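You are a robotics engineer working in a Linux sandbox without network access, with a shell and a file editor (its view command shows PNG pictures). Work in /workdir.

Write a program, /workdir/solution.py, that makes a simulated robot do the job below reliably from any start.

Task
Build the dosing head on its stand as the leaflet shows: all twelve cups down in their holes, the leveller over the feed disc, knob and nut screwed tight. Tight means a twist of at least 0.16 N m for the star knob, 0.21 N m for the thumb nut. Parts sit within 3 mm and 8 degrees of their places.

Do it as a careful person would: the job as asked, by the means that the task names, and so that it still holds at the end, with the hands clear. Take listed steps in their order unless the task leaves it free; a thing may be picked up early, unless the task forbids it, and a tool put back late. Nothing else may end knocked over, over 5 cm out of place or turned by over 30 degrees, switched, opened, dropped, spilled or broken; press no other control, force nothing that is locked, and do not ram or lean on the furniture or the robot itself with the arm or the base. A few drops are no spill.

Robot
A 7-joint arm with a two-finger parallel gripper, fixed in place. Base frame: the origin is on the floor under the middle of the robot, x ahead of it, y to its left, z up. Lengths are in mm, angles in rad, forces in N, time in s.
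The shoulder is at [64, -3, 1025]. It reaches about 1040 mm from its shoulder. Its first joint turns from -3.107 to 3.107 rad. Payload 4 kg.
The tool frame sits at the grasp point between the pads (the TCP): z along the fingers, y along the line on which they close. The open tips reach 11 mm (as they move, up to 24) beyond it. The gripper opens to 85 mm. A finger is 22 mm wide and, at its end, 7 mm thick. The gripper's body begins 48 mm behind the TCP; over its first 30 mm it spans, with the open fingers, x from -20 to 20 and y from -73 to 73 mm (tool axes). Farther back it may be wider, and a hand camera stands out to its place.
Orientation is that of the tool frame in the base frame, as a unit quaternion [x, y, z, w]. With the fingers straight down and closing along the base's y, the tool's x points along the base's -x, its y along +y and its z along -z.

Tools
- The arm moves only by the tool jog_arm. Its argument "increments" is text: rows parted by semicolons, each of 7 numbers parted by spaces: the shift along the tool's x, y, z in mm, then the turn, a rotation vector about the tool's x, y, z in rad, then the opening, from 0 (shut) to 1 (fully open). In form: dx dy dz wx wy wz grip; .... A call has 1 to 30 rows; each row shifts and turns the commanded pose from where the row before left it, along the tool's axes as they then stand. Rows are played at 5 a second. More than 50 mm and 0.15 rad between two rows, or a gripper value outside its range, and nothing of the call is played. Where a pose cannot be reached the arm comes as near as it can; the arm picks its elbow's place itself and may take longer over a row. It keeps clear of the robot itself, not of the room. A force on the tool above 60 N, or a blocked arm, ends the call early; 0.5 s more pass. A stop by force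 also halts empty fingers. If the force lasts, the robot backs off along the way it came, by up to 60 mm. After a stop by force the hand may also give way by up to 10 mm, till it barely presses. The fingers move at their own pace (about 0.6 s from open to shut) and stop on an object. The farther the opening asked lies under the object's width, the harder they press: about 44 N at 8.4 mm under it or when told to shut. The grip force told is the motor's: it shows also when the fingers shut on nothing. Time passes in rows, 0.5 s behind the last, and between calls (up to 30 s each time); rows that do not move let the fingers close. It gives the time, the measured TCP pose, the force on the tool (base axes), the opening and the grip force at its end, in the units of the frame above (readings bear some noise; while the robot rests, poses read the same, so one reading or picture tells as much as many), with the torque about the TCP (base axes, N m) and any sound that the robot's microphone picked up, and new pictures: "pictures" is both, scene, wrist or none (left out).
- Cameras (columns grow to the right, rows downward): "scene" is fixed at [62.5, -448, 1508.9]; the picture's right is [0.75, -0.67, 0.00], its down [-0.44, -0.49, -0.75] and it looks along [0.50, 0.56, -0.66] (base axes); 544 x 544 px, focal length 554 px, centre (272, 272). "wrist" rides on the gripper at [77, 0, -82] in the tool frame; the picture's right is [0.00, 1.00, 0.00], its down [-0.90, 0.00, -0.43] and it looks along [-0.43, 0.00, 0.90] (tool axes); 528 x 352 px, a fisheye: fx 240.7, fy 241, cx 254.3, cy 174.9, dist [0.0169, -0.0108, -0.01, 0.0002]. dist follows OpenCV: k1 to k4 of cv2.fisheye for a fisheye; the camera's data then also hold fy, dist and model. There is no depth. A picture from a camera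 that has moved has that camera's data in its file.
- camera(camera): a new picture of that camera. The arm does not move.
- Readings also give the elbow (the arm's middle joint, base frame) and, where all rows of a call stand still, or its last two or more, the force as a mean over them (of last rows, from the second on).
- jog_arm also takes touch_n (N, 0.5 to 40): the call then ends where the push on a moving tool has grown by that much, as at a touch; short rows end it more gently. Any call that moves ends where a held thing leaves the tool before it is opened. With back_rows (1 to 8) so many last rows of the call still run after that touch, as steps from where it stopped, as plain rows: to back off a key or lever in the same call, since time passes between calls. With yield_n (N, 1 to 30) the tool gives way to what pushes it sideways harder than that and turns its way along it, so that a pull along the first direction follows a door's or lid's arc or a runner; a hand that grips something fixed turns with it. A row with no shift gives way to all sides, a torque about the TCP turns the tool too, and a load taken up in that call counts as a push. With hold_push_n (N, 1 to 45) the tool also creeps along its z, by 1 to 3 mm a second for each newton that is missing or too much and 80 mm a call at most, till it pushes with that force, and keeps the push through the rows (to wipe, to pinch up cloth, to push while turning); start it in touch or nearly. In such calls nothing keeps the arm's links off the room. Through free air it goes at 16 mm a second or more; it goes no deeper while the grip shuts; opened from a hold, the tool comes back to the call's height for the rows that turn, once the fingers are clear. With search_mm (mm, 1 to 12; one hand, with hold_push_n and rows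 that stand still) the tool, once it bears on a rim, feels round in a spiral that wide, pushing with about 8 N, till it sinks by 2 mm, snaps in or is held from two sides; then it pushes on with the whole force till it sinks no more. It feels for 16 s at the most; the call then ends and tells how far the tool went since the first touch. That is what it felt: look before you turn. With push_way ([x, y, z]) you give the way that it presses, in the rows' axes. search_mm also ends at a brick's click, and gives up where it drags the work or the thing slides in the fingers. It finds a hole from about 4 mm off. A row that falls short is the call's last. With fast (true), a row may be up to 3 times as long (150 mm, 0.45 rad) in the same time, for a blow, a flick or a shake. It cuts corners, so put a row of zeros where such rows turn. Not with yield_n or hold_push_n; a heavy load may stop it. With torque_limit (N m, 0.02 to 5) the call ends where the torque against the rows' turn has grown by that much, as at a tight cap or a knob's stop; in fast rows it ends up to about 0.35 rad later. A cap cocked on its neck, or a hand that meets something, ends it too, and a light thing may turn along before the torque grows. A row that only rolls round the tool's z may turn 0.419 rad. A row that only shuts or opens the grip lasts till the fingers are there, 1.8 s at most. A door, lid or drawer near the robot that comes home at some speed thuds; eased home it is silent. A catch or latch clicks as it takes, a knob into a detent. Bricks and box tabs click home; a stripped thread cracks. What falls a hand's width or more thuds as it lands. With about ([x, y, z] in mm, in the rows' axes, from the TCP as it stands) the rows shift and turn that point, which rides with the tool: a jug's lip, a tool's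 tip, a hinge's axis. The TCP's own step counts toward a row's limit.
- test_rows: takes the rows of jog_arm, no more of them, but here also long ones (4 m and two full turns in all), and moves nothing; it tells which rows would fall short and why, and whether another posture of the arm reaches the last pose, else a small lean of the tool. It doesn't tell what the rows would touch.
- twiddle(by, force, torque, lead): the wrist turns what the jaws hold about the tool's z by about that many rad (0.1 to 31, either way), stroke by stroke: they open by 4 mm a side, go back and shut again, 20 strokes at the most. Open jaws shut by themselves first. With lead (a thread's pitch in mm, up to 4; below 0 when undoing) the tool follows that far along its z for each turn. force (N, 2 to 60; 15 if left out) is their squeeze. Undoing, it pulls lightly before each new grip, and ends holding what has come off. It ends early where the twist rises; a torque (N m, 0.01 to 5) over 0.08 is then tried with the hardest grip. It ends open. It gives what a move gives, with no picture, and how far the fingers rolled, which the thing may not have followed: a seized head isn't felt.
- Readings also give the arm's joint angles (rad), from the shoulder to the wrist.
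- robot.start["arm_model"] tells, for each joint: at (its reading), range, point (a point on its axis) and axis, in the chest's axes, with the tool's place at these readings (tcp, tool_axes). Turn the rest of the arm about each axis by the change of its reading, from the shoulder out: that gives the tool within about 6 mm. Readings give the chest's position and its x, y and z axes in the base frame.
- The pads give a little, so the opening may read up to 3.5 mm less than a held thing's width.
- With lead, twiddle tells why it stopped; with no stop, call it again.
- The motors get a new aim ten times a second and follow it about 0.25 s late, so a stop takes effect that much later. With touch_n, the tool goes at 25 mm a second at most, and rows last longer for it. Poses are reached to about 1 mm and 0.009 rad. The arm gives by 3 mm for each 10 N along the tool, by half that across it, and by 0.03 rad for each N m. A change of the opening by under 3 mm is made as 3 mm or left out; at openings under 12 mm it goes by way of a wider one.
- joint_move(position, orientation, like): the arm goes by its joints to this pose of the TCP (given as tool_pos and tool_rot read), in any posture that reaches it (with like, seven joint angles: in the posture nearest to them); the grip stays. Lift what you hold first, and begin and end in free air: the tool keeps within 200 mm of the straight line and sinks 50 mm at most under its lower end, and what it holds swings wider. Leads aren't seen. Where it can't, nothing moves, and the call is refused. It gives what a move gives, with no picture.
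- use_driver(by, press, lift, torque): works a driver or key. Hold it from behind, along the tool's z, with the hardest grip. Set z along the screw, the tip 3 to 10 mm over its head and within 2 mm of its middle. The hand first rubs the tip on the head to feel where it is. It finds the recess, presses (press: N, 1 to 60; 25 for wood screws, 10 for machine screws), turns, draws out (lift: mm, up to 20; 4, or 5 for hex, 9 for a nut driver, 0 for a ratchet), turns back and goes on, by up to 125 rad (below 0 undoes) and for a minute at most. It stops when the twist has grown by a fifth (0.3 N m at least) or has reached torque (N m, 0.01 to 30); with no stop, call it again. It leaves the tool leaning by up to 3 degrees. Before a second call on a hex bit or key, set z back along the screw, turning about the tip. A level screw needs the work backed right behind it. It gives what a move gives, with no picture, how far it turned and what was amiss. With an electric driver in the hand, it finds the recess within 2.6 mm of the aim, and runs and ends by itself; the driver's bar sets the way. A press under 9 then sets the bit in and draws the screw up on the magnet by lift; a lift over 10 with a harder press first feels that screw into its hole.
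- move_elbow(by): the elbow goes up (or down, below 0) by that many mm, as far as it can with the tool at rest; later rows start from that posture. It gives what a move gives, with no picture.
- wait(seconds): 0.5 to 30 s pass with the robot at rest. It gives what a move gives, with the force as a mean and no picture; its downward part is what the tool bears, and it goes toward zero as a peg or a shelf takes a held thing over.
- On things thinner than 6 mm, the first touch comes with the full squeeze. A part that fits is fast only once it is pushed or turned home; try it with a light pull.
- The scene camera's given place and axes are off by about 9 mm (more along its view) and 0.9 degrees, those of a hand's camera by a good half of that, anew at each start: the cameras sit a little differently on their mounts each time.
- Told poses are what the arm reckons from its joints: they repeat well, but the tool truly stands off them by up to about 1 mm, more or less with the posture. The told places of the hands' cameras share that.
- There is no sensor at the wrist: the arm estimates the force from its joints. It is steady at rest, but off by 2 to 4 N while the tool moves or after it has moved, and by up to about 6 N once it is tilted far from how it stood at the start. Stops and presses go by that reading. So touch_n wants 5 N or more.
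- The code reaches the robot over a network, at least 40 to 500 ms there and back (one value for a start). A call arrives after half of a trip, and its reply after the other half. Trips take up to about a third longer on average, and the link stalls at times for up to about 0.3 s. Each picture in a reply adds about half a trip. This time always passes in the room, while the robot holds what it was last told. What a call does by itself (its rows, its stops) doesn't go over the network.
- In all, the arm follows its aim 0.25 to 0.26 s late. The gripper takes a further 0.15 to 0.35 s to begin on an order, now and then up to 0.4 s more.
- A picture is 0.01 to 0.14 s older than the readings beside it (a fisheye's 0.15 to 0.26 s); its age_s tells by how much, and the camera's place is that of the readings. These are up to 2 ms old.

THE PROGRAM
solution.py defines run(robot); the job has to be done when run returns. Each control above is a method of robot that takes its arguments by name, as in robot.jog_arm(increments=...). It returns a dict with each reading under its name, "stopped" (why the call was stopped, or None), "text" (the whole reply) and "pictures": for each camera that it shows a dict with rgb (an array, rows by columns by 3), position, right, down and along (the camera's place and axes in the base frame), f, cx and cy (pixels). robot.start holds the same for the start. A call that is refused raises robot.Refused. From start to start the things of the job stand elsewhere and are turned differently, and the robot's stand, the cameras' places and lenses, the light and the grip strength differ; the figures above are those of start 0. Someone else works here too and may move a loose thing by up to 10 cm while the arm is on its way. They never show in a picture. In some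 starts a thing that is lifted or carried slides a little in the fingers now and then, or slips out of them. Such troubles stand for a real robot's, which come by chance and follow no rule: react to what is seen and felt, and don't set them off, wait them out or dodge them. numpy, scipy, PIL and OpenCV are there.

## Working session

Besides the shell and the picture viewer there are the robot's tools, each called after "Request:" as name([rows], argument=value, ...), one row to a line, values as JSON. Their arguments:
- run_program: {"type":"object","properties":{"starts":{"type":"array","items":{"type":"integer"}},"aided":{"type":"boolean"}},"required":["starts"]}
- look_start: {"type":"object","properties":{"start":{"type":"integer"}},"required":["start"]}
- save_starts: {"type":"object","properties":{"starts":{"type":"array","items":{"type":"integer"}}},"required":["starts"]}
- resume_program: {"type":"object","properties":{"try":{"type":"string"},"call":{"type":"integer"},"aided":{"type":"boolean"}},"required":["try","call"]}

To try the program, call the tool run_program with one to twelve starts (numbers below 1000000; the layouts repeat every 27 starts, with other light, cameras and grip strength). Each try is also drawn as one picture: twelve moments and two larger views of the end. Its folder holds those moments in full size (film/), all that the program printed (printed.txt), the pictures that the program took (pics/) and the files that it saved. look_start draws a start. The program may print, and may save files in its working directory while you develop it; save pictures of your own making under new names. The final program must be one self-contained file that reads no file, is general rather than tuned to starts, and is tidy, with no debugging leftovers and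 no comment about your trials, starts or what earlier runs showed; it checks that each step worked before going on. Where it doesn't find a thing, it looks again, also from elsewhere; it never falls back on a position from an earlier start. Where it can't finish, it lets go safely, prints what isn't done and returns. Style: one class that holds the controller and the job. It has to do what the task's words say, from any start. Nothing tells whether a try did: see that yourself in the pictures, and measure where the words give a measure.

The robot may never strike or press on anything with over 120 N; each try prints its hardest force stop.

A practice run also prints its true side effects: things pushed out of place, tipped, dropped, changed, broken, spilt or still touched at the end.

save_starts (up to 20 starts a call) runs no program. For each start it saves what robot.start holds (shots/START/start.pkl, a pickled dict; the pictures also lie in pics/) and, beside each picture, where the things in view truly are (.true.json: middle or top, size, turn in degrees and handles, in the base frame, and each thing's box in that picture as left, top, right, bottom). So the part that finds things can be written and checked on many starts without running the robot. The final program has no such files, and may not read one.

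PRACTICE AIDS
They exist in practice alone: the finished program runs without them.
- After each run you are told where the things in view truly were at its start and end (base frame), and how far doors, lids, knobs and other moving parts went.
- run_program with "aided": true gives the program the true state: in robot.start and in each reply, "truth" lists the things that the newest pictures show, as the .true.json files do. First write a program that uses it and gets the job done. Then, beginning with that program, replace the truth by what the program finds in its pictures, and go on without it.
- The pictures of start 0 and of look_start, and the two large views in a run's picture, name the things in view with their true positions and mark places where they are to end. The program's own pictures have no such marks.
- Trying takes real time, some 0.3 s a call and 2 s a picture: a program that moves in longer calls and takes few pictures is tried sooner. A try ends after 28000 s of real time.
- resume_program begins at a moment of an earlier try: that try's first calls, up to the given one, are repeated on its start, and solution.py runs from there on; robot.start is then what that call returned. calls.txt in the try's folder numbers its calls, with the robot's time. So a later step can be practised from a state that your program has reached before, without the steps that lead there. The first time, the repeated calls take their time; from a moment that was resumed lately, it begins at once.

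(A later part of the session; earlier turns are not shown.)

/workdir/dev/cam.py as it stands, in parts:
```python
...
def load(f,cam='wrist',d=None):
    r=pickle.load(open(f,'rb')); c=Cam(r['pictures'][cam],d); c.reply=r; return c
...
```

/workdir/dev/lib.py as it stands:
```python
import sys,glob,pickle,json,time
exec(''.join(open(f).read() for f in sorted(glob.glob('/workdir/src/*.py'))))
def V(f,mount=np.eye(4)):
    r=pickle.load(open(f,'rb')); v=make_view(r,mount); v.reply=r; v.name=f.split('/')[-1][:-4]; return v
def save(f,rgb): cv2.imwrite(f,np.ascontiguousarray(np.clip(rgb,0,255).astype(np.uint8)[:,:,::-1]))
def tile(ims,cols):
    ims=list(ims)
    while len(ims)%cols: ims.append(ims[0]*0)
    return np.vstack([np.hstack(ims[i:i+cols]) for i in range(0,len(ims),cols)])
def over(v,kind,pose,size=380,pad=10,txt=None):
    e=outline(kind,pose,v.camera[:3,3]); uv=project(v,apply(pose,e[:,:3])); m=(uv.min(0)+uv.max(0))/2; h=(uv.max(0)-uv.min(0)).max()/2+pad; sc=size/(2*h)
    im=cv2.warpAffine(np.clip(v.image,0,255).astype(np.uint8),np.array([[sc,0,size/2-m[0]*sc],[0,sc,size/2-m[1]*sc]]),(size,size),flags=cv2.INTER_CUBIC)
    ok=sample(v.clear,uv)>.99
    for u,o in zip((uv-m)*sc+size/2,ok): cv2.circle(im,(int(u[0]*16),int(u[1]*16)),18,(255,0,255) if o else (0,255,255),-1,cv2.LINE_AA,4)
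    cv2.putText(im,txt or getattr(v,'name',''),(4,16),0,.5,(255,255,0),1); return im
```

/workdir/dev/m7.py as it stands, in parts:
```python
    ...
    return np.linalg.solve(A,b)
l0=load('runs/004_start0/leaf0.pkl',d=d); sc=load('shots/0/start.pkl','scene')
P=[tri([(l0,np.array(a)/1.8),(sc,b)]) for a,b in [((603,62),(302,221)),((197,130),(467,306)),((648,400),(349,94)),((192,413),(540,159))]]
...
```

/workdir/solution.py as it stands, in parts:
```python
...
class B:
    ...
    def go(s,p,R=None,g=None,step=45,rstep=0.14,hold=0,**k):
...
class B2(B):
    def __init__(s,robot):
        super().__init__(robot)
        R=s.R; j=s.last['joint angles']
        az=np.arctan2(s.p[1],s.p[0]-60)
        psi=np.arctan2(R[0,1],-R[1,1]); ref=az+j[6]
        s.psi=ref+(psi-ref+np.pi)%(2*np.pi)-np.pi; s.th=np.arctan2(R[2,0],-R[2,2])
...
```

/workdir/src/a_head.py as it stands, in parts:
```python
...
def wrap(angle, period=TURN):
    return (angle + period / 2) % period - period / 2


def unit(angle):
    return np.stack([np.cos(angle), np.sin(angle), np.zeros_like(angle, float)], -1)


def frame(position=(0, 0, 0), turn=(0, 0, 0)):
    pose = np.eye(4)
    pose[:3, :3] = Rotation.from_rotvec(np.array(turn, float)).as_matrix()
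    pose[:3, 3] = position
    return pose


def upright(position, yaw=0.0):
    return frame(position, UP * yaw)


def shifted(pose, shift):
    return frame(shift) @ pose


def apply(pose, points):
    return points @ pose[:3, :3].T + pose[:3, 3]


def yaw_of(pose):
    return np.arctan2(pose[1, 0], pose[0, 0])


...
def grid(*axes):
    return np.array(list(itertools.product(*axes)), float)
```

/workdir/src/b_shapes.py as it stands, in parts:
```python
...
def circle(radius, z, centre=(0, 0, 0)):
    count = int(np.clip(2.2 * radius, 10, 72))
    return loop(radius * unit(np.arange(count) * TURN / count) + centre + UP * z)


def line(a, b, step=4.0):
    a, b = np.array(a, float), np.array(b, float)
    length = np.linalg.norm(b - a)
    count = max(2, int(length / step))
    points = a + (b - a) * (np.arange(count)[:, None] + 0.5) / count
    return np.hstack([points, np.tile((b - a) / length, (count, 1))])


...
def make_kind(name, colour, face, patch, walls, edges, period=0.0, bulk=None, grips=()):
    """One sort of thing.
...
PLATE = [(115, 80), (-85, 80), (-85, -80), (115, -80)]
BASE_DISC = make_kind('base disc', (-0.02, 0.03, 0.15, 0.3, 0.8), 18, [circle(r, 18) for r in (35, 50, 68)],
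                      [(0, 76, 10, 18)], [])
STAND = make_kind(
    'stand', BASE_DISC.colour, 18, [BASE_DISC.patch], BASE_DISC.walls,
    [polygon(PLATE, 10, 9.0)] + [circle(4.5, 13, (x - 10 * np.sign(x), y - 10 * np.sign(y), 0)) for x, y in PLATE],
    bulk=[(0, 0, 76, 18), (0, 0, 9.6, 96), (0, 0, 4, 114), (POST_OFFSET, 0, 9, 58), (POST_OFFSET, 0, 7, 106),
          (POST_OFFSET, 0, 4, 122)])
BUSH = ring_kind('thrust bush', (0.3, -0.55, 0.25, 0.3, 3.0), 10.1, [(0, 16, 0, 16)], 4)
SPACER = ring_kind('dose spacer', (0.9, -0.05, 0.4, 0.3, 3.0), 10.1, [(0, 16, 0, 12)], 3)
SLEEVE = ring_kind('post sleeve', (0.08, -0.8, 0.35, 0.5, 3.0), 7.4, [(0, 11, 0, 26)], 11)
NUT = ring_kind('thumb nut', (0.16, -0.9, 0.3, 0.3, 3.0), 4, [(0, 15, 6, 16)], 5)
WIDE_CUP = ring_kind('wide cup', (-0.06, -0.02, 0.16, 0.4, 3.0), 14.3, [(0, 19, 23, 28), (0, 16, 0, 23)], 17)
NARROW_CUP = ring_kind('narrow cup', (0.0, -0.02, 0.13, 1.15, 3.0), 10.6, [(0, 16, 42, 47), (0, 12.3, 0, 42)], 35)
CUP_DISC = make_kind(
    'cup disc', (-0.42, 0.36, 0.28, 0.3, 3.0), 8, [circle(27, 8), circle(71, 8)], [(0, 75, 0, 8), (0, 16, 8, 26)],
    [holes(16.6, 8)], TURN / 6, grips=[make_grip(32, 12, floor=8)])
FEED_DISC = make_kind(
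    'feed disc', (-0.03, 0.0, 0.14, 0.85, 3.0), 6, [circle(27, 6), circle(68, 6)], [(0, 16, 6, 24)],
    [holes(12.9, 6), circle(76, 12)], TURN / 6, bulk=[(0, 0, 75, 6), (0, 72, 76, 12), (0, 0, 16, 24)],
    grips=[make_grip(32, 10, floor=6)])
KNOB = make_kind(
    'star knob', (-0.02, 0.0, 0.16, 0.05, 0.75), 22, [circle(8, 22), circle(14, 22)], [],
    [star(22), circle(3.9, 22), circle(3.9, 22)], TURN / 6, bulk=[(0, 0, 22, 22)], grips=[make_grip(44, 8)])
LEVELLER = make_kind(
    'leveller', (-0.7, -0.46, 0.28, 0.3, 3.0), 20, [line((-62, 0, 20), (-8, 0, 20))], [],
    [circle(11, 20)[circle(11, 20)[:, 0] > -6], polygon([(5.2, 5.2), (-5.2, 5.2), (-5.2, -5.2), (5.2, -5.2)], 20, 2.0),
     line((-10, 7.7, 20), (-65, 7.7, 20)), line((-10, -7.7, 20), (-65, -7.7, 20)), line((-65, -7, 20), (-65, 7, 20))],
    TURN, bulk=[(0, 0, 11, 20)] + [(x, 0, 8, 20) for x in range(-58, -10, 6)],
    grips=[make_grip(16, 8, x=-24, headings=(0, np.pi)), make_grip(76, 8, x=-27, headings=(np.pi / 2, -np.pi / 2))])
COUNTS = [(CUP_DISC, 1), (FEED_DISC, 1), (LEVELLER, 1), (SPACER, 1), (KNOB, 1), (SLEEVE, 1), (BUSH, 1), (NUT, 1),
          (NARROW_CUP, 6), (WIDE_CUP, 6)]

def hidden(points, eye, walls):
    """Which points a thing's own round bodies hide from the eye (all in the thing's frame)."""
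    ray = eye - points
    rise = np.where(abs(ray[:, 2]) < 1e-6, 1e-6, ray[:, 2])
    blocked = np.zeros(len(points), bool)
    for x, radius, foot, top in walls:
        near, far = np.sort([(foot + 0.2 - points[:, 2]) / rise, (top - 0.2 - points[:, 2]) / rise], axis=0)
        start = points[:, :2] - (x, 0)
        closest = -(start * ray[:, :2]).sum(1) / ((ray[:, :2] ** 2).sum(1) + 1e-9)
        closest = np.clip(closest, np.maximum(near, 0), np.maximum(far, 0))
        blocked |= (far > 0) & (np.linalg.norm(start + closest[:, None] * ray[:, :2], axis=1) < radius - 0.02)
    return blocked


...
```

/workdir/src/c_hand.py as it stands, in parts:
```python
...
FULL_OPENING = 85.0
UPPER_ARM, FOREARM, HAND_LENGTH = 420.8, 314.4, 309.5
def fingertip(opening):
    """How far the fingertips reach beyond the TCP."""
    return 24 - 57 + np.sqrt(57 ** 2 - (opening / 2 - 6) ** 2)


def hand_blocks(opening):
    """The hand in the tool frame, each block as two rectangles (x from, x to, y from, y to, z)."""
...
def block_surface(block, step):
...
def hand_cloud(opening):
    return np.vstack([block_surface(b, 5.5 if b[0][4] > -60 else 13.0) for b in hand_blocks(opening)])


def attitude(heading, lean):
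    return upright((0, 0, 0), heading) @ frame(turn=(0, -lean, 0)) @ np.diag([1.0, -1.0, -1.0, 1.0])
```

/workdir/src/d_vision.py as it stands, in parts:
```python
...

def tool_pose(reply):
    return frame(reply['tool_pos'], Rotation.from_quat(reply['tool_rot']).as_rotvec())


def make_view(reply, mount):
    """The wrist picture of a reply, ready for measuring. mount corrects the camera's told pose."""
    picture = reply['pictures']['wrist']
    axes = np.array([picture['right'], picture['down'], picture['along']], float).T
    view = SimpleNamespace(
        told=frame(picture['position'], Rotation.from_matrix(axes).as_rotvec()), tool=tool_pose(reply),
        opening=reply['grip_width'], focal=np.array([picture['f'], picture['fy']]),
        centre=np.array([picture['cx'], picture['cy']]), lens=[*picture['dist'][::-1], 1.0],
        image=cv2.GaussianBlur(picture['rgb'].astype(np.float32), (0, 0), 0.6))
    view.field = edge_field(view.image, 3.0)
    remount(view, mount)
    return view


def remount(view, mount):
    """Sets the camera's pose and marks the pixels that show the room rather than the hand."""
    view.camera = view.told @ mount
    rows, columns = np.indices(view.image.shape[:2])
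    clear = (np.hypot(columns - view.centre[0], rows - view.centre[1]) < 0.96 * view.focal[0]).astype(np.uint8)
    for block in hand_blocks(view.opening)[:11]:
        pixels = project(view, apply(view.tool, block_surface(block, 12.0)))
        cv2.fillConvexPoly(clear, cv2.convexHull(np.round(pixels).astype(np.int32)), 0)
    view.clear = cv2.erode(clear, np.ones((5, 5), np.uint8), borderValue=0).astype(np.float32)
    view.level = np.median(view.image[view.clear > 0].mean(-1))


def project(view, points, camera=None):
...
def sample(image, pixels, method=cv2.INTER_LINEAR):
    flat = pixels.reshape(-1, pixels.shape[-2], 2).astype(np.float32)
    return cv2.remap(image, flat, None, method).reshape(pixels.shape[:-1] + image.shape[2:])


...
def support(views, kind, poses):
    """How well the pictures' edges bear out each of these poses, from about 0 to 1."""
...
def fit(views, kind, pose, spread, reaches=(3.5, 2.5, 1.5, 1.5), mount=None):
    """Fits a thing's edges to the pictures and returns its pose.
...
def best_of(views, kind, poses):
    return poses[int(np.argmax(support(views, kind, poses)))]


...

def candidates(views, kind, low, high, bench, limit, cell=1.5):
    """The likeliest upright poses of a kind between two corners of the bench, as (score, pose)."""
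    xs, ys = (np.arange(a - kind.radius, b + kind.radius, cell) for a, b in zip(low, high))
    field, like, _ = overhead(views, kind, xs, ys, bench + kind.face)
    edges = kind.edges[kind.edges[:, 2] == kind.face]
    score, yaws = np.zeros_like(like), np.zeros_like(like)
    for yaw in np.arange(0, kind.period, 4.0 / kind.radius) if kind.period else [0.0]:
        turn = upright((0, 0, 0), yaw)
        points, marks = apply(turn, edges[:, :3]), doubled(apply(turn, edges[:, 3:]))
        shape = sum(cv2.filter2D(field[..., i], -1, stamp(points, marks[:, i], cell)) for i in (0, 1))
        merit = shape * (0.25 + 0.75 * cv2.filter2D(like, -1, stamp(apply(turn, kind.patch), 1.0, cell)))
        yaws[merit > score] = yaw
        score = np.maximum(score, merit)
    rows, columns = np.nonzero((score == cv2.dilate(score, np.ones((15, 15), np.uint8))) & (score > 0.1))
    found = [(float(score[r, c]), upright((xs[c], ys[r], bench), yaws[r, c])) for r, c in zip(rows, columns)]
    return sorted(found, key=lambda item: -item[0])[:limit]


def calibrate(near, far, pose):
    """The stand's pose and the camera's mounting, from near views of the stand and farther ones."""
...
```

View /workdir/v/a.png

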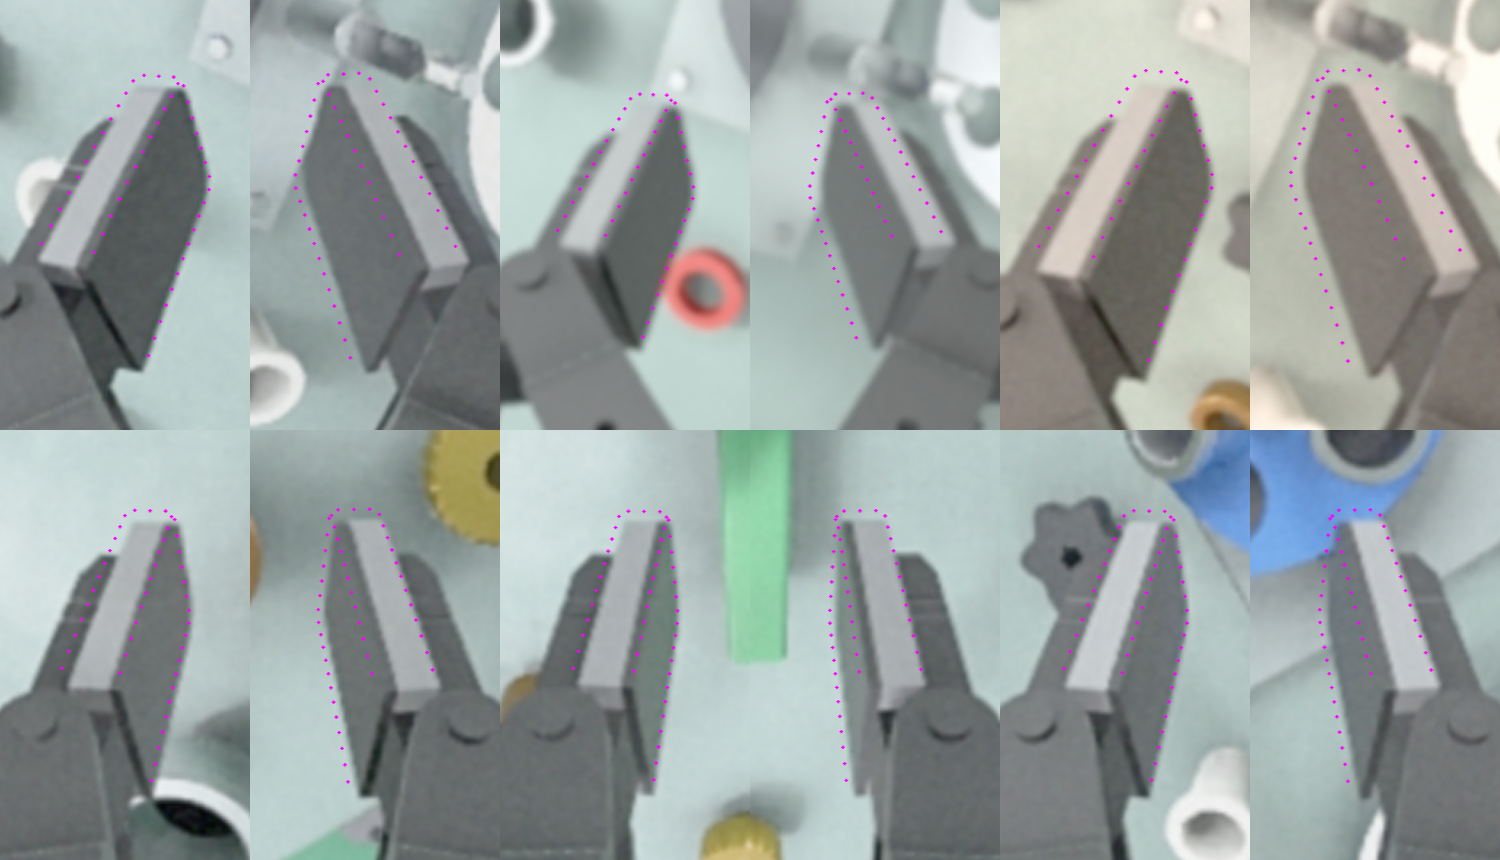

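```bash
cd /workdir; python3 - <<'E'
s=open('src/b_shapes.py').read()
s=s.replace('''COUNTS = [''','''LEAFLET_WIDTH, LEAFLET_DEPTH, LEAFLET_HEIGHT = 430.0, 165.0, 260.0
LEAFLET_FOOT = make_kind(
    'leaflet', (0.0, -0.04, 0.12, 1.1, 3.0), 0, [line((x, -205, 0), (x, 205, 0)) for x in (4, 8, 14)], [],
    [line((0, -210, 0), (0, 210, 0))], TURN, bulk=[(0, 0, 210, 0)])
COUNTS = [''')
s=s.replace('''def hidden(''','''def make_step(kind, place, foot, entry, drop=0.0, plumb=False):
    """Where a part goes: on the spindle, on the post, or into the holes of a disc.

    foot, entry: height of its underside over the bench when it is home, and when it first meets the work
    drop: how far above home it may be let go, to slide down by itself; plumb: it needs an upright hand
    """
    return SimpleNamespace(kind=kind, place=place, foot=foot, entry=entry, drop=drop, plumb=plumb)


STEPS = ([make_step(BUSH, 'spindle', 18, 114, drop=12), make_step(CUP_DISC, 'spindle', 34, 114, drop=3)]
         + [make_step(WIDE_CUP, CUP_DISC, 19, 42, drop=13)] * 6
         + [make_step(SPACER, 'spindle', 60, 114, drop=8), make_step(FEED_DISC, 'spindle', 72, 114)]
         + [make_step(NARROW_CUP, FEED_DISC, 36, 78, drop=14)] * 6
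         + [make_step(KNOB, 'spindle', 96, 114, plumb=True), make_step(SLEEVE, 'post', 58, 122),
            make_step(LEVELLER, 'post', 84, 122, plumb=True), make_step(NUT, 'post', 104, 122, plumb=True)])


def make_thing(kind, pose):
    return SimpleNamespace(kind=kind, pose=pose)


def columns_of(thing):
    """The room that a thing takes, as upright columns (x, y, inner radius, outer radius, top)."""
    return [(*apply(thing.pose, np.array([x, 0, 0.0]))[:2], inner, outer, thing.pose[2, 3] + top)
            for x, inner, outer, top in thing.kind.bulk]


def body_points(kind):
    return np.vstack([circle(outer, z, (x, 0, 0))[:, :3] for x, _, outer, top in kind.bulk for z in (0, top)])


def hidden(''')
open('src/b_shapes.py','w').write(s)
s=open('src/d_vision.py').read()
s=s.replace("def candidates(views, kind, low, high, bench, limit, cell=1.5):","def candidates(views, kind, low, high, bench, limit, cell=1.5, turns=None):")
s=s.replace('''    for yaw in np.arange(0, kind.period, 4.0 / kind.radius) if kind.period else [0.0]:
''','''    for yaw in np.arange(*(turns or (0, kind.period)), 4.0 / kind.radius) if kind.period else [0.0]:
''')
s=s.replace('''    for block in hand_blocks(view.opening)[:11]:
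        pixels = project(view, apply(view.tool, block_surface(block, 12.0)))
        cv2.fillConvexPoly(clear, cv2.convexHull(np.round(pixels).astype(np.int32)), 0)
    view.clear = cv2.erode(clear, np.ones((5, 5), np.uint8), borderValue=0).astype(np.float32)
    view.level = np.median(view.image[view.clear > 0].mean(-1))
''','''    view.clear = clear.astype(np.float32)
    hand = [apply(view.tool, block_surface(block, 12.0)) for block in hand_blocks(view.opening)[:11]]
    view.clear = cv2.erode(without(view, hand).clear, np.ones((5, 5), np.uint8), borderValue=0)
    view.level = np.median(view.image[view.clear > 0].mean(-1))


def without(view, bodies):
    """The view less the pixels that these convex bodies cover."""
    view = SimpleNamespace(**{**vars(view), 'clear': view.clear.copy()})
    for points in bodies:
        pixels = project(view, points)
        if np.linalg.norm(pixels - view.centre, axis=1).min() < 1.2 * view.focal[0]:
            cv2.fillConvexPoly(view.clear, cv2.convexHull(np.round(pixels).astype(np.int32)), 0)
    return view
''')
s=s.replace('''    clear = (np.hypot(columns - view.centre[0], rows - view.centre[1]) < 0.96 * view.focal[0]).astype(np.uint8)
    view.clear = clear.astype(np.float32)
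''','''    view.clear = (np.hypot(columns - view.centre[0], rows - view.centre[1]) < 0.96 * view.focal[0]).astype(np.float32)
''')
s+='''
def detect(views, kinds, low, high, bench, cell=1.5):
    """The upright things of these kinds between two corners of the bench, the surest first."""
    found = [(score + (kind.radius > 70), kind, pose) for kind, count in kinds
             for score, pose in candidates(views, kind, low, high, bench, count + 5, cell) if score > 0.42]
    things, counts = [], {kind.name: count for kind, count in kinds}
    for score, kind, pose in sorted(found, key=lambda item: -item[0]):
        thing = make_thing(kind, pose)
        if counts[kind.name] and not any(overlap(thing, other) for other in things):
            counts[kind.name] -= 1
            near = sorted(views, key=lambda view: gap(view.camera, pose))[:5]
            thing.pose = fit(near, kind, pose, on_bench(kind), (2, 1.5, 1.5))
            thing.score = score  #DEV
            things.append(thing)
    return things


def on_bench(kind, spread=2.0):
    """How a thing that stands upright may be off."""
    return [spread, spread, 0, 0, 0, 0.05 if kind.period else 0]


def overlap(one, other):
    return any(np.hypot(a[0] - b[0], a[1] - b[1]) < a[3] + b[3] - 5 for a in columns_of(one) for b in columns_of(other))


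def shows(view, thing):
    """Whether the thing's top would lie plainly in this view."""
    points = apply(thing.pose, thing.kind.patch)
    steep = gap(view.camera, thing.pose) < 0.8 * (view.camera[2, 3] - points[0, 2])
    return steep and sample(view.clear, project(view, points)).mean() > 0.9

'''
open('src/d_vision.py','w').write(s)
E
cat >> src/c_hand.py <<'E'

def heading_of(tools):
    return np.arctan2(tools[..., 0, 1], -tools[..., 1, 1])


def lean_of(tool):
    return np.arccos(np.clip(-tool[2, 2], -1, 1))


def wrist_of(tools):
    return tools[..., :3, 3] - HAND_LENGTH * tools[..., :3, 2]


def grasp(grip, heading, lean):
    """The tool's pose in the frame of the part that it holds. A leaning hand grips near its pads' low corner."""
    aside = min(10 * np.sin(lean), 6)
    tips = max(grip.tips, grip.floor + 2 + (11 - aside) * np.sin(lean))
    return frame((grip.x, 0, tips)) @ attitude(heading, lean) @ frame((aside, 0, -fingertip(grip.width)))


def strain(shoulder, tools):
    """How awkward tool poses are for the arm with its elbow up: 0 when easy, 100 or more when unfit."""
    wrist, fingers = wrist_of(tools) - shoulder, tools[..., :3, 2]
    reach, bearing = np.linalg.norm(wrist, axis=-1), np.arctan2(wrist[..., 1], wrist[..., 0])
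    slope = np.arcsin(wrist[..., 2] / reach) - np.arccos(
        np.clip((FOREARM ** 2 + reach ** 2 - UPPER_ARM ** 2) / (2 * FOREARM * reach), -1, 1))
    outward, aside = (fingers * unit(bearing)).sum(-1), (fingers * unit(bearing + np.pi / 2)).sum(-1)
    straight = outward * np.cos(slope) + fingers[..., 2] * np.sin(slope)
    bend = outward * np.sin(slope) - fingers[..., 2] * np.cos(slope) + 0.5 * abs(aside)
    roll = abs(wrap(heading_of(tools) - bearing))
    unfit = (reach > 727) | (reach < 258) | (straight < -0.35) | (bend < 0.12) | (roll > 2.6)
    return (100.0 * unfit + (np.maximum(0, 0.5 - bend) / 0.15) ** 2 + (np.maximum(0, reach - 690) / 22) ** 2
            + 0.2 * roll ** 2)

E
cat > src/e_job.py <<'E'

# ---------------------------------------------------------------- the controller and the job

class DosingHeadJob:
    """Finds the parts with the wrist camera and fits them one by one. A setback raises RuntimeError."""

    MAP_REACH = 1200        # the height maps have a cell for each mm this far round the shoulder
    TRAVEL_HEIGHT = 136     # over the bench, clear of the stand
    OPEN_BY = 14            # wider than a part, to go round it
    LET_GO_BY = 8
    TWIST = 0.45            # N m, for knob and nut
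    THREAD_PITCH = 1.25

    def __init__(self, robot):
        self.robot = robot
        self.reply = robot.start
        self.aim, self.doubt = tool_pose(robot.start), 1.0
        self.opening = FULL_OPENING
        joints = np.array(robot.start['arm_model']['point'])
        self.shoulder = np.array(robot.start['chest position']) + (joints[0, 0], joints[0, 1], joints[1, 2])
        self.mount = np.eye(4)
        self.bench = BENCH_HEIGHT
        self.stand = self.leaflet = self.work_area = None
        self.loose, self.built = [], []
        self.held = None
        self.missed = {}
        self.centre_lines = []
        self.steps = list(STEPS)

    # ------------------------------------------------------------ moving

    @property
    def tool(self):
        return tool_pose(self.reply)

    def take(self, reply, aim=None, way=0.0):
        """Keeps a reply, and weighs its pose against the commanded one, from which the next rows count."""
        self.reply = reply
        if aim is None or reply['stopped']:
            self.aim, self.doubt = self.tool, 1.0
            return
        doubt = self.doubt + 0.02 + (0.003 * way) ** 2
        off = np.linalg.inv(aim) @ self.tool
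        gain = doubt / (doubt + 0.15) if np.linalg.norm(off[:3, 3]) < 3 else 1.0
        self.aim = aim @ frame(gain * off[:3, 3], gain * Rotation.from_matrix(off[:3, :3]).as_rotvec())
        self.doubt = doubt * (1 - gain)

    def follow(self, path, still=0, pictures='none', **options):
        """Takes the tool through these poses in straight lines. Returns False if it was stopped."""
        poses = [self.aim]
        for goal in path:
            start = poses[-1]
            step = np.linalg.inv(start) @ goal
            shift, turn = step[:3, 3], Rotation.from_matrix(step[:3, :3]).as_rotvec()
            count = int(max(np.linalg.norm(shift) / 45, np.linalg.norm(turn) / 0.135)) + 1
            poses += [start @ frame(shift * i / count, turn * i / count) for i in range(1, count + 1)]
        poses += [poses[-1]] * still
        for first in range(0, len(poses) - 1, 30):
            part = poses[first:first + 31]
            steps = [np.linalg.inv(a) @ b for a, b in zip(part, part[1:])]
            rows = [[*s[:3, 3], *Rotation.from_matrix(s[:3, :3]).as_rotvec(), self.opening / FULL_OPENING] for s in steps]
            text = '; '.join(' '.join(f'{value:.5f}' for value in row) for row in rows)
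            last = first + 31 >= len(poses)
            reply = self.robot.jog_arm(increments=text, pictures=pictures if last else 'none', **options)
            self.take(reply, part[-1], sum(np.linalg.norm(s[:3, 3]) for s in steps))
            self.check_grip()
            if reply['stopped']:
                return False
        return True

    def move(self, path, **options):
        """A move that has to arrive."""
        if not self.follow(path, **options) or np.linalg.norm(self.tool[:3, 3] - path[-1][:3, 3]) > 8:
            raise RuntimeError(f'the arm did not arrive ({self.reply["stopped"]})')

    def lower(self, goal, touch=7):
        """Goes down to the goal or to a touch. Returns how far above the goal the tool stays."""
        for _ in range(2):
            before = self.tool[2, 3]
            if self.follow([goal], touch_n=touch) or before - self.tool[2, 3] < 2 or self.tool[2, 3] - goal[2, 3] < 2.5:
                break
        return self.tool[2, 3] - goal[2, 3]

    def set_opening(self, opening, **options):
        self.opening = float(np.clip(opening, 0, FULL_OPENING))
        self.follow([], still=3, **options)

    def check_grip(self):
        if self.held and self.reply['grip_width'] < self.held.grip.width - 8:
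            kind, self.held = self.held.kind, None
            self.missed[kind.name] = self.tool[:3, 3]
            raise RuntimeError(f'the {kind.name} slipped out of the fingers')

    def look(self):
        self.follow([], still=2, pictures='wrist')
        return make_view(self.reply, self.mount)

    def cloud(self):
        """Points of the hand and of what it holds, in the tool frame."""
        if not self.held:
            return hand_cloud(max(self.opening, self.reply['grip_width']))
        return np.vstack([hand_cloud(self.held.grip.width), apply(self.held.pose, body_points(self.held.kind))])

    def aloft(self, tools, cloud):
        """Tool poses raised until the whole cloud is at travelling height."""
        tools = np.array(tools)
        lowest = (tools[..., 2, :3] @ cloud.T).min(-1) + tools[..., 2, 3]
        tools[..., 2, 3] += np.maximum(0, self.bench + self.TRAVEL_HEIGHT - lowest)
        return tools

    def rise(self):
        goal = self.aloft(self.aim, self.cloud())
        if goal[2, 3] > self.aim[2, 3] + 3:
            self.move([goal])

    def route(self, goal, cloud, inward, easing):
        """Poses from here to the goal. Midway the wrist is drawn inward and the lean is eased."""
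        ends = np.array([self.aim, goal])
        wrists = wrist_of(ends) - self.shoulder
        bearings, headings = np.arctan2(wrists[:, 1], wrists[:, 0]), heading_of(ends)
        tilts = [Rotation.from_matrix((np.linalg.inv(attitude(h, 0)) @ end)[:3, :3]).as_rotvec()
                 for h, end in zip(headings, ends)]
        rolls = np.array([self.reply['joint angles'][6], 0.0])
        headings = bearings + rolls + wrap(headings - bearings - rolls)
        turning = np.hypot(headings[1] - headings[0], np.linalg.norm(tilts[1] - tilts[0]))
        count = int(max(np.linalg.norm(wrists[1] - wrists[0]) / 38, turning / 0.11)) + 1
        nearest = min(380, *np.linalg.norm(wrists[:, :2], axis=1))
        path = []
        for share in np.arange(1, count + 1) / count:
            blend, middle = np.array([1 - share, share]), np.sin(np.pi * share)
            wrist = blend @ wrists
            radius = np.linalg.norm(wrist[:2])
            wrist[:2] *= max(nearest, radius - inward * middle) / radius
            tool = attitude(blend @ headings, 0) @ frame(turn=blend @ tilts * (1 - easing * middle))
            path.append(shifted(tool, self.shoulder + wrist + HAND_LENGTH * tool[:3, 2]))
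        return self.aloft(path, cloud)

    def travel(self, goal):
        """Rises, and goes at travelling height to the goal or to the pose over it."""
        self.rise()
        cloud, relief = self.cloud(), self.relief(12)
        routes = []
        for inward, easing in grid((0, 50, 110, 190), (0, 0.6)):
            path = self.route(self.aloft(goal, cloud), cloud, inward, easing)
            intrusion = max(0, 5 - self.headroom(relief, path, cloud).min())
            routes.append((1000 * intrusion + strain(self.shoulder, path).mean() + inward / 100 + easing, path))
        cost, path = min(routes, key=lambda item: item[0])
        if cost > 5000:
            raise RuntimeError('there is no clear way for the hand')
        self.move(path)

    # ------------------------------------------------------------ the map of the bench

    def relief(self, margin, but=None):
        """A height map of all that is known to stand on the bench, each thing widened by the margin."""
        heights = np.full((2 * self.MAP_REACH,) * 2, self.bench, np.float32)
        corner = self.shoulder[:2] - self.MAP_REACH

        def slab(pose, x0, x1, half_width, top):
            corners = [(x0 - margin, half_width + margin, 0), (x1 + margin, half_width + margin, 0)]
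            corners = np.array(corners + [(x, -y, 0) for x, y, _ in corners[::-1]])
            cv2.fillConvexPoly(heights, np.round(apply(pose, corners)[:, :2] - corner).astype(np.int32), self.bench + top)

        if self.stand:
            slab(self.stand.pose, PLATE[1][0], *PLATE[0], 14)
        things = [t for t in [self.stand] + self.built + self.loose if t and t is not but]
        columns = [column for thing in things for column in columns_of(thing)]
        if but:
            columns += [c for c, own in zip(columns_of(but), but.kind.bulk) if own[3] < but.kind.height]
        for x, y, inner, outer, top in sorted(columns, key=lambda column: column[4]):
            centre = tuple(int(round(c)) for c in (x, y) - corner)
            radius, band = ((inner + outer) / 2, int(outer - inner + 2 * margin)) if inner else (outer + margin, -1)
            cv2.circle(heights, centre, int(round(radius)), float(top), band)
        if self.leaflet is not None:
            for share in np.arange(0.03, 1.0, 0.03):
                slab(self.leaflet, (share - 0.03) * LEAFLET_DEPTH, LEAFLET_DEPTH + 60, LEAFLET_WIDTH / 2 + 8,
                     share * LEAFLET_HEIGHT)
        return heights

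    def headroom(self, relief, tools, cloud):
        """For each tool pose, how far each point of the cloud is above the relief."""
        points = cloud @ np.swapaxes(tools[..., :3, :3], -1, -2) + tools[..., None, :3, 3]
        cells = np.clip(points[..., :2] - self.shoulder[:2] + self.MAP_REACH + 0.5, 0, len(relief) - 1).astype(int)
        return points[..., 2] - relief[cells[..., 1], cells[..., 0]]

    def bench_only(self, view):
        """The view less the stand, what is built on it, and the leaflet."""
        bodies = [apply(self.stand.pose, np.array([(x, y, 10.0) for x, y in PLATE]))]
        for thing in [self.stand] + self.built:
            bodies += [np.vstack([circle(outer, z, (x, y, 0))[:, :3] for z in (thing.pose[2, 3], top)])
                       for x, y, _, outer, top in columns_of(thing)]
        if self.leaflet is not None:
            for up, along in grid(range(8), range(12)):
                share, y = (grid((up, up + 1), (along, along + 1)) / (8, 12)).T
                bodies.append(apply(self.leaflet, np.stack(
                    [share * LEAFLET_DEPTH, (y - 0.5) * LEAFLET_WIDTH, share * LEAFLET_HEIGHT], 1)))
        return without(view, bodies)

    def update_map(self, views, middle, reach, cell=1.5):
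        """Brings the list of loose things up to date within reach of a point."""
        views = [self.bench_only(view) for view in views]
        wanted = [(kind, sum(step.kind is kind for step in self.steps)) for kind, _ in COUNTS]
        seen = detect(views, [w for w in wanted if w[1]], middle[:2] - reach, middle[:2] + reach, self.bench, cell)
        log('seen', [(t.kind.name, t.pose[:2, 3].round(1).tolist(), round(t.score, 2)) for t in seen])  #DEV
        for thing in list(self.loose):
            same = [s for s in seen if s.kind is thing.kind and gap(s.pose, thing.pose) < 10]
            if same:
                seen = [s for s in seen if s is not same[0]]
                if any(shows(view, thing) for view in views) or gap(thing.pose, frame(middle)) < 10:
                    thing.pose = same[0].pose
            elif abs(thing.pose[:2, 3] - middle[:2]).max() < reach and any(shows(view, thing) for view in views):
                self.forget(thing)
        self.loose += [s for s in seen if not any(overlap(s, thing) for thing in self.loose)]

    def forget(self, thing):
        log('forget', thing.kind.name, thing.pose[:2, 3].round())  #DEV
        self.loose = [other for other in self.loose if other is not thing]
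        self.missed[thing.kind.name] = thing.pose[:3, 3]

    def bearing(self, point):
        return np.arctan2(point[1] - self.shoulder[1], point[0] - self.shoulder[0])

    def eye_at(self, point, heading, lean):
        """The tool pose that puts the camera at this point."""
        camera = np.linalg.inv(tool_pose(self.robot.start)) @ frame(self.robot.start['pictures']['wrist']['position'])
        return shifted(attitude(heading, lean) @ frame(-camera[:3, 3]), point)

    def look_from(self, tool):
        self.travel(tool)
        return self.look()

    def sweep(self, shift=0.0):
        """Pictures of all the bench within reach, from two arcs round the robot."""
        self.opening = FULL_OPENING
        arcs = [(450, 320, 0.1, np.arange(1.2, -0.9, -0.4)), (690, 330, 0.4, np.arange(-0.65, 1.2, 0.35))]
        tools = [self.eye_at(self.shoulder * (1, 1, 0) + radius * unit(bearing) + UP * (self.bench + height), bearing, lean)
                 for radius, height, lean, bearings in arcs for bearing in bearings + shift]
        relief = self.relief(15)
        return [self.look_from(tool) for tool in tools if self.headroom(relief, tool, self.cloud()).min() > 10]

    def survey(self):
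        """Finds the stand, the leaflet and the parts, and measures the camera's mounting on the way."""
        middle = self.shoulder + (480, 150, 0)
        views = []
        for shift in (0.0, 0.18):
            views += self.sweep(shift)
            found = candidates(views, BASE_DISC, middle[:2] - 700, middle[:2] + 700, self.bench, 1, cell=3.0)
            log('stand', found)  #DEV
            if found and found[0][0] > 0.35:
                break
        else:
            raise RuntimeError('the stand was not found')
        rough = found[0][1]
        bearing = self.bearing(rough[:3, 3])
        near = []
        for turn, lean, aside, height in ((0, 0.44, 0, 270), (1.5, 0, 80, 260), (2.4, 0, 50, 260), (-1.5, 0, 80, 260)):
            point = rough[:3, 3] + aside * unit(bearing + turn) + UP * height
            near.append(self.look_from(self.eye_at(point, bearing + turn, lean)))
        pose, self.mount = calibrate(near, [view for view in views if gap(view.camera, rough) < 350], rough)
        views += near
        for view in views:
            remount(view, self.mount)
        log('calibrated', pose[:3, 3], yaw_of(pose), self.mount[:3, 3], support(near, STAND, pose))  #DEV
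        if support(near, STAND, pose)[0] < 0.4:
            raise RuntimeError('the stand could not be measured')
        self.stand, self.bench = make_thing(STAND, pose), pose[2, 3]
        behind = pose[:2, 3] + 170 * unit(bearing)[:2]
        found = candidates(views, LEAFLET_FOOT, behind - 200, behind + 200, self.bench, 1, 3.0, (bearing - 1, bearing + 1))
        log('leaflet', [(s, p[:2, 3], np.degrees(yaw_of(p))) for s, p in found])  #DEV
        self.leaflet = found[0][1] if found and found[0][0] > 0.3 else None
        self.update_map(views, middle, 700, cell=2.0)
        self.work_area = cv2.convexHull(np.array([t.pose[:2, 3] for t in self.loose + [self.stand]], np.float32))

    def vantage(self, point, turn=0.0):
        """An easy tool pose from which the camera has this point well in view."""
        bearing, cloud = self.bearing(point), hand_cloud(FULL_OPENING)
        choices = grid(np.arange(-2.2, 2.3, 0.2), np.arange(0, 0.8, 0.1), (0, 50, 100, 150))
        tools = np.array([self.eye_at(point + (100 - 200 * lean) * unit(bearing + h) - back * unit(bearing) + UP * 280,
                                      bearing + h, lean) for h, lean, back in choices])
        tools = self.aloft(tools, cloud)
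        costs = strain(self.shoulder, tools) + 2 * abs(choices[:, 0] - turn) + choices[:, 2] / 30
        costs += 1000 * (self.headroom(self.relief(15), tools, cloud[::3]).min(-1) < 10)
        return tools[costs.argmin()]

    def find(self, kind):
        """The part of this kind to take next. Where none is known, looks round its last place, then everywhere."""
        middle = self.shoulder + (480, 150, 0)
        for attempt in range(5):
            known = [thing for thing in self.loose if thing.kind is kind]
            if known:
                return max(known, key=lambda thing: gap(thing.pose, frame(self.shoulder)))
            self.opening = FULL_OPENING
            if attempt < 2 and kind.name in self.missed:
                spot = np.array([*self.missed[kind.name][:2], self.bench])
                turns = (0.0, 1.6) if attempt == 0 else (-1.6, 0.8)
                self.update_map([self.look_from(self.vantage(spot, turn)) for turn in turns], spot, 220)
            elif 2 <= attempt < 4:
                self.update_map(self.sweep(0.18 * (attempt - 2)), middle, 700, cell=2.0)
        raise RuntimeError(f'no {kind.name} was found')

    # ------------------------------------------------------------ choosing how to hold

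    def latest(self, kind):
        return [thing for thing in self.built if thing.kind is kind][-1]

    def homes(self, step):
        """The poses at which the step's part may end."""
        stand = self.stand.pose
        if step.place == 'spindle':
            yaw = yaw_of(stand)
            if step.kind is FEED_DISC:
                yaw += 0.7 * wrap(yaw_of(self.latest(CUP_DISC).pose) - yaw, TURN / 6)
            return [upright(stand[:3, 3] + UP * step.foot, yaw)]
        if step.place == 'post':
            axis = apply(stand, np.array([POST_OFFSET, 0, 0])) if step.kind is SLEEVE else self.latest(SLEEVE).pose[:3, 3]
            return [upright((*axis[:2], self.bench + step.foot), yaw_of(stand))]
        centres = apply(self.latest(step.place).pose, HOLE_PITCH * unit(SIXTHS + TURN / 12))
        poses = [upright((x, y, self.bench + step.foot)) for x, y, _ in centres]
        return [p for p in poses if not any(t.kind is step.kind and gap(t.pose, p) < 15 for t in self.built)]

    def free_spots(self, thing):
        """Poses on the bench, in easy reach and with room around, where a part can be set down."""
        taken = self.relief(0, but=thing if thing and thing.kind.radius < 70 else None) > self.bench + 1
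        room = cv2.distanceTransform((~taken).astype(np.uint8), cv2.DIST_L2, 5)
        spots = []
        for radius, bearing in grid(range(400, 660, 15), np.arange(-0.9, 1.4, 0.03)):
            point = self.shoulder * (1, 1, 0) + radius * unit(bearing) + UP * self.bench
            column, row = (point[:2] - self.shoulder[:2] + self.MAP_REACH).astype(int)
            inside = cv2.pointPolygonTest(self.work_area, (point[0], point[1]), True) + 20
            space = min(room[row, column] - 8, inside + 15) - thing.kind.radius
            if inside > 0 and space > 0:
                spots.append((min(space, 70) - abs(radius - 540) / 8, upright(point)))
        chosen = []
        for _, pose in sorted(spots, key=lambda item: -item[0]):
            if len(chosen) < 3 and all(gap(pose, other) > 50 for other in chosen):
                chosen.append(pose)
        return chosen

    def judge(self, tools, opening, reliefs, lift, drop=0.0):
        """Costs of going straight down to these tool poses, and how far above each the hand has to stop."""
        cloud = hand_cloud(opening)
        raised = tools.copy()
        raised[:, 2, 3] += lift
        costs = np.maximum(strain(self.shoulder, tools), strain(self.shoulder, raised))
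        short = np.full(len(tools), 100.0)
        easy = np.flatnonzero(costs < 100)
        short[easy] = np.maximum(0, 1.5 - self.headroom(reliefs[0], tools[easy], cloud).min(-1, initial=100))
        costs += 0.25 * short + 100 * (short > drop)
        easy = np.flatnonzero(costs < 100)
        sight = np.linspace((62, 0, -62), (15, 0, 12), 12)
        for relief in reliefs[1:]:
            room = self.headroom(relief, tools[easy], np.vstack([cloud] + [sight] * 4)) + short[easy, None]
            costs[easy] += np.minimum(np.clip(1 - room, 0, 8).sum(-1) / 30, 5)
        return costs, short

    def reliefs(self, but=None):
        return [self.relief(margin, but) for margin in (2.5, 6, 12)]

    def lift_to(self, pose):
        return self.bench + self.TRAVEL_HEIGHT - pose[2, 3]

    def plan_grasp(self, thing, goals, drop=0.0, plumb=False, any_yaw=False):
        """The best grip and tool pose (in the part's frame) that suit both the part's place and one of the goals."""
        kind, reliefs = thing.kind, self.reliefs(thing)
        best, plan = 100.0, None
        for grip, lean in itertools.product(kind.grips, [0.0] if plumb else np.arange(0, 0.85, 0.1)):
            cost = 2.0 * (lean > 0) + 2.0 * lean + grip.width / 10
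            if cost > best:
                continue
            headings = np.array(grip.headings or np.arange(48) * TURN / 48)
            hands = np.array([grasp(grip, heading, lean) for heading in headings])
            opening = min(grip.width + self.OPEN_BY, FULL_OPENING)
            picks = self.judge(thing.pose @ hands, opening, reliefs, self.lift_to(thing.pose))[0]
            if cost + picks.min() > best:
                continue
            turns = np.arange(24) * TURN / 24 if any_yaw and grip.headings else [0.0]
            puts = np.min([self.judge(goal @ upright((0, 0, 0), turn) @ hands, min(grip.width + self.LET_GO_BY, FULL_OPENING),
                                      reliefs, self.lift_to(goal), drop)[0] for goal in goals for turn in turns], axis=0)
            keyed = (TURN if grip.headings else 0 if any_yaw else kind.period)
            alike = abs(wrap(headings[:, None] - headings, keyed)) < 0.01 if keyed else True
            costs = cost + picks + np.where(alike, puts, np.inf).min(-1)
            if costs.min() < best:
                best, plan = costs.min(), SimpleNamespace(grip=grip, hand=hands[costs.argmin()])
        log('plan', kind.name, round(best, 1), plan and (round(lean_of(plan.hand), 2), plan.grip.width))  #DEV
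        return plan

    def plan_release(self, goals, drop=0.0, any_yaw=False):
        """The best goal for the held part, turned as suits the hand, and how far above it to let go."""
        period = 0 if any_yaw else self.held.kind.period
        turns = np.arange(0, TURN - 0.01, period or TURN / 48)
        poses = np.array([goal @ upright((0, 0, 0), turn) for goal in goals for turn in turns])
        opening = min(self.held.grip.width + self.LET_GO_BY, FULL_OPENING)
        costs, short = self.judge(poses @ np.linalg.inv(self.held.pose), opening, self.reliefs(),
                                  self.lift_to(goals[0]), drop + 2)
        best = costs.argmin()
        log('release', poses[best][:3, 3].round(1), round(costs[best], 1), round(short[best], 1))  #DEV
        if costs[best] >= 100:
            raise RuntimeError(f'the {self.held.kind.name} cannot be put down as it is held')
        return poses[best], short[best]

    # ------------------------------------------------------------ taking and putting

    def pick(self, thing, plan):
        """Takes a thing from the bench. Returns False if it, or what stands round it, is not as expected."""
        kind = thing.kind
        self.opening = min(plan.grip.width + self.OPEN_BY, FULL_OPENING)
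        tool = thing.pose @ plan.hand
        view = self.look_from(tool)
        before = thing.pose
        self.update_map([view], thing.pose[:3, 3], 150)
        if not any(other is thing for other in self.loose):
            return False
        turn = yaw_of(thing.pose) - yaw_of(before)
        thing.pose = upright(thing.pose[:3, 3], yaw_of(before) + (wrap(turn, kind.period) if kind.period else 0))
        tool = thing.pose @ plan.hand
        if self.judge(tool[None], self.opening, [self.relief(1.5, thing)], self.lift_to(thing.pose))[0][0] >= 100:
            return False
        if self.lower(shifted(tool, UP * (kind.height - plan.grip.tips + 14))) > 3:
            raise RuntimeError(f'the hand met something above the {kind.name}')
        view = self.look()
        shifts = grid(np.arange(-3, 3.1, 0.75), np.arange(-3, 3.1, 0.75), [0])
        pose = fit([view], kind, best_of([view], kind, [shifted(thing.pose, s) for s in shifts]), on_bench(kind, 1.0))
        log('close', (pose - thing.pose)[:2, 3], support([view], kind, pose))  #DEV
        if support([view], kind, pose)[0] < 0.3:
            self.forget(thing)
            return False
        thing.pose = pose
        tool = pose @ plan.hand
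        self.move([shifted(tool, UP * (self.aim[2, 3] - tool[2, 3] - 4))])
        if self.lower(tool) > 3.5:
            raise RuntimeError(f'the fingers met something beside the {kind.name}')
        self.set_opening(0, pictures='wrist')
        if not -7 < self.reply['grip_width'] - plan.grip.width < 3:
            self.set_opening(plan.grip.width + self.OPEN_BY)
            self.forget(thing)
            return False
        self.loose = [other for other in self.loose if other is not thing]
        self.held = SimpleNamespace(kind=kind, grip=plan.grip, pose=self.measure_grasp(thing, plan.grip))
        return True

    def measure_grasp(self, thing, grip):
        """The pose in the tool frame of a thing just gripped. It is midway between the pads."""
        view, kind = make_view(self.reply, self.mount), thing.kind
        to_tool, point = np.linalg.inv(view.tool), np.array([grip.x, 0, grip.tips])

        def centred(pose, line):
            return shifted(pose, view.tool[:3, 1] * (line - apply(to_tool @ pose, point)[1]))

        pose = fit([view], kind, centred(thing.pose, np.median(self.centre_lines or [0])), on_bench(kind, 0.6))
        self.centre_lines.append(apply(to_tool @ pose, point)[1])
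        log('grasp', apply(to_tool @ thing.pose, point), apply(to_tool @ pose, point), support([view], kind, pose), self.reply['grip_width'])  #DEV
        return to_tool @ (pose if kind.period else centred(pose, np.median(self.centre_lines[-5:])))

    def check_hold(self, view):
        """Measures the held part afresh if it has moved in the fingers. Returns whether it has."""
        kind, pose = self.held.kind, view.tool @ self.held.pose
        pivot = view.tool @ frame((0, 0, fingertip(self.held.grip.width) - 6))
        moves = grid(np.arange(-4, 4.1), np.arange(-12, 3.1), np.arange(-0.3, 0.31, 0.06))
        ahead = unit(heading_of(view.tool))
        tilted = {tilt: pivot @ frame(turn=(0, tilt, 0)) @ np.linalg.inv(pivot) @ pose for tilt in set(moves[:, 2])}
        moved = best_of([view], kind, [shifted(tilted[tilt], x * ahead + z * UP) for x, z, tilt in moves])
        moved = fit([view], kind, moved, [1, 1, 1, 0.03, 0.03, 0.03 if kind.period else 0])
        old, new = support([view], kind, pose)[0], support([view], kind, moved)[0]
        log('hold', round(old, 2), round(new, 2), (moved - pose)[:3, 3], moved[:2, 2], truth_of(self, kind, pose))  #DEV
        if new < old + 0.2:
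            return False
        self.held.pose = np.linalg.inv(view.tool) @ moved
        return True

    def tool_for(self, pose, above=0.0):
        """The tool pose that has the held part at this pose, or that far above it."""
        return shifted(pose, UP * above) @ np.linalg.inv(self.held.pose)

    def let_go(self):
        width, self.held = self.reply['grip_width'], None
        self.set_opening(width + self.LET_GO_BY + 1)

    def set_down(self):
        """Stands the held part on a free spot of the bench."""
        thing = make_thing(self.held.kind, self.tool @ self.held.pose)
        spots = self.free_spots(thing)
        if not spots:
            raise RuntimeError(f'there is no room for the {thing.kind.name}')
        pose = self.plan_release(spots, any_yaw=True)[0]
        self.travel(self.tool_for(pose))
        if self.check_hold(self.look()):
            self.travel(self.tool_for(pose))
        if self.lower(self.tool_for(pose, -1.0), touch=6) > 6:
            raise RuntimeError(f'the {thing.kind.name} met something above the bench')
        thing.pose = pose
        self.let_go()
        self.loose.append(thing)

    def acquire(self, step):
        """Gets the step's part into the hand, held so that it can be fitted. Awkward ones are first set down nearer."""
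        for _ in range(10):
            thing = self.find(step.kind)
            plan = self.plan_grasp(thing, self.homes(step), step.drop, step.plumb)
            if plan and self.pick(thing, plan):
                return
            if not plan:
                spots = self.free_spots(thing)
                plan = self.plan_grasp(thing, spots, any_yaw=True) if spots else None
                if not plan:
                    raise RuntimeError(f'the {step.kind.name} cannot be gripped where it stands')
                if self.pick(thing, plan):
                    self.set_down()
        raise RuntimeError(f'the {step.kind.name} could not be taken')

    # ------------------------------------------------------------ fitting

    def measure_disc(self, view, kind):
        """Fits a disc on the spindle, with the cups that it carries, to a picture."""
        disc = self.latest(kind)
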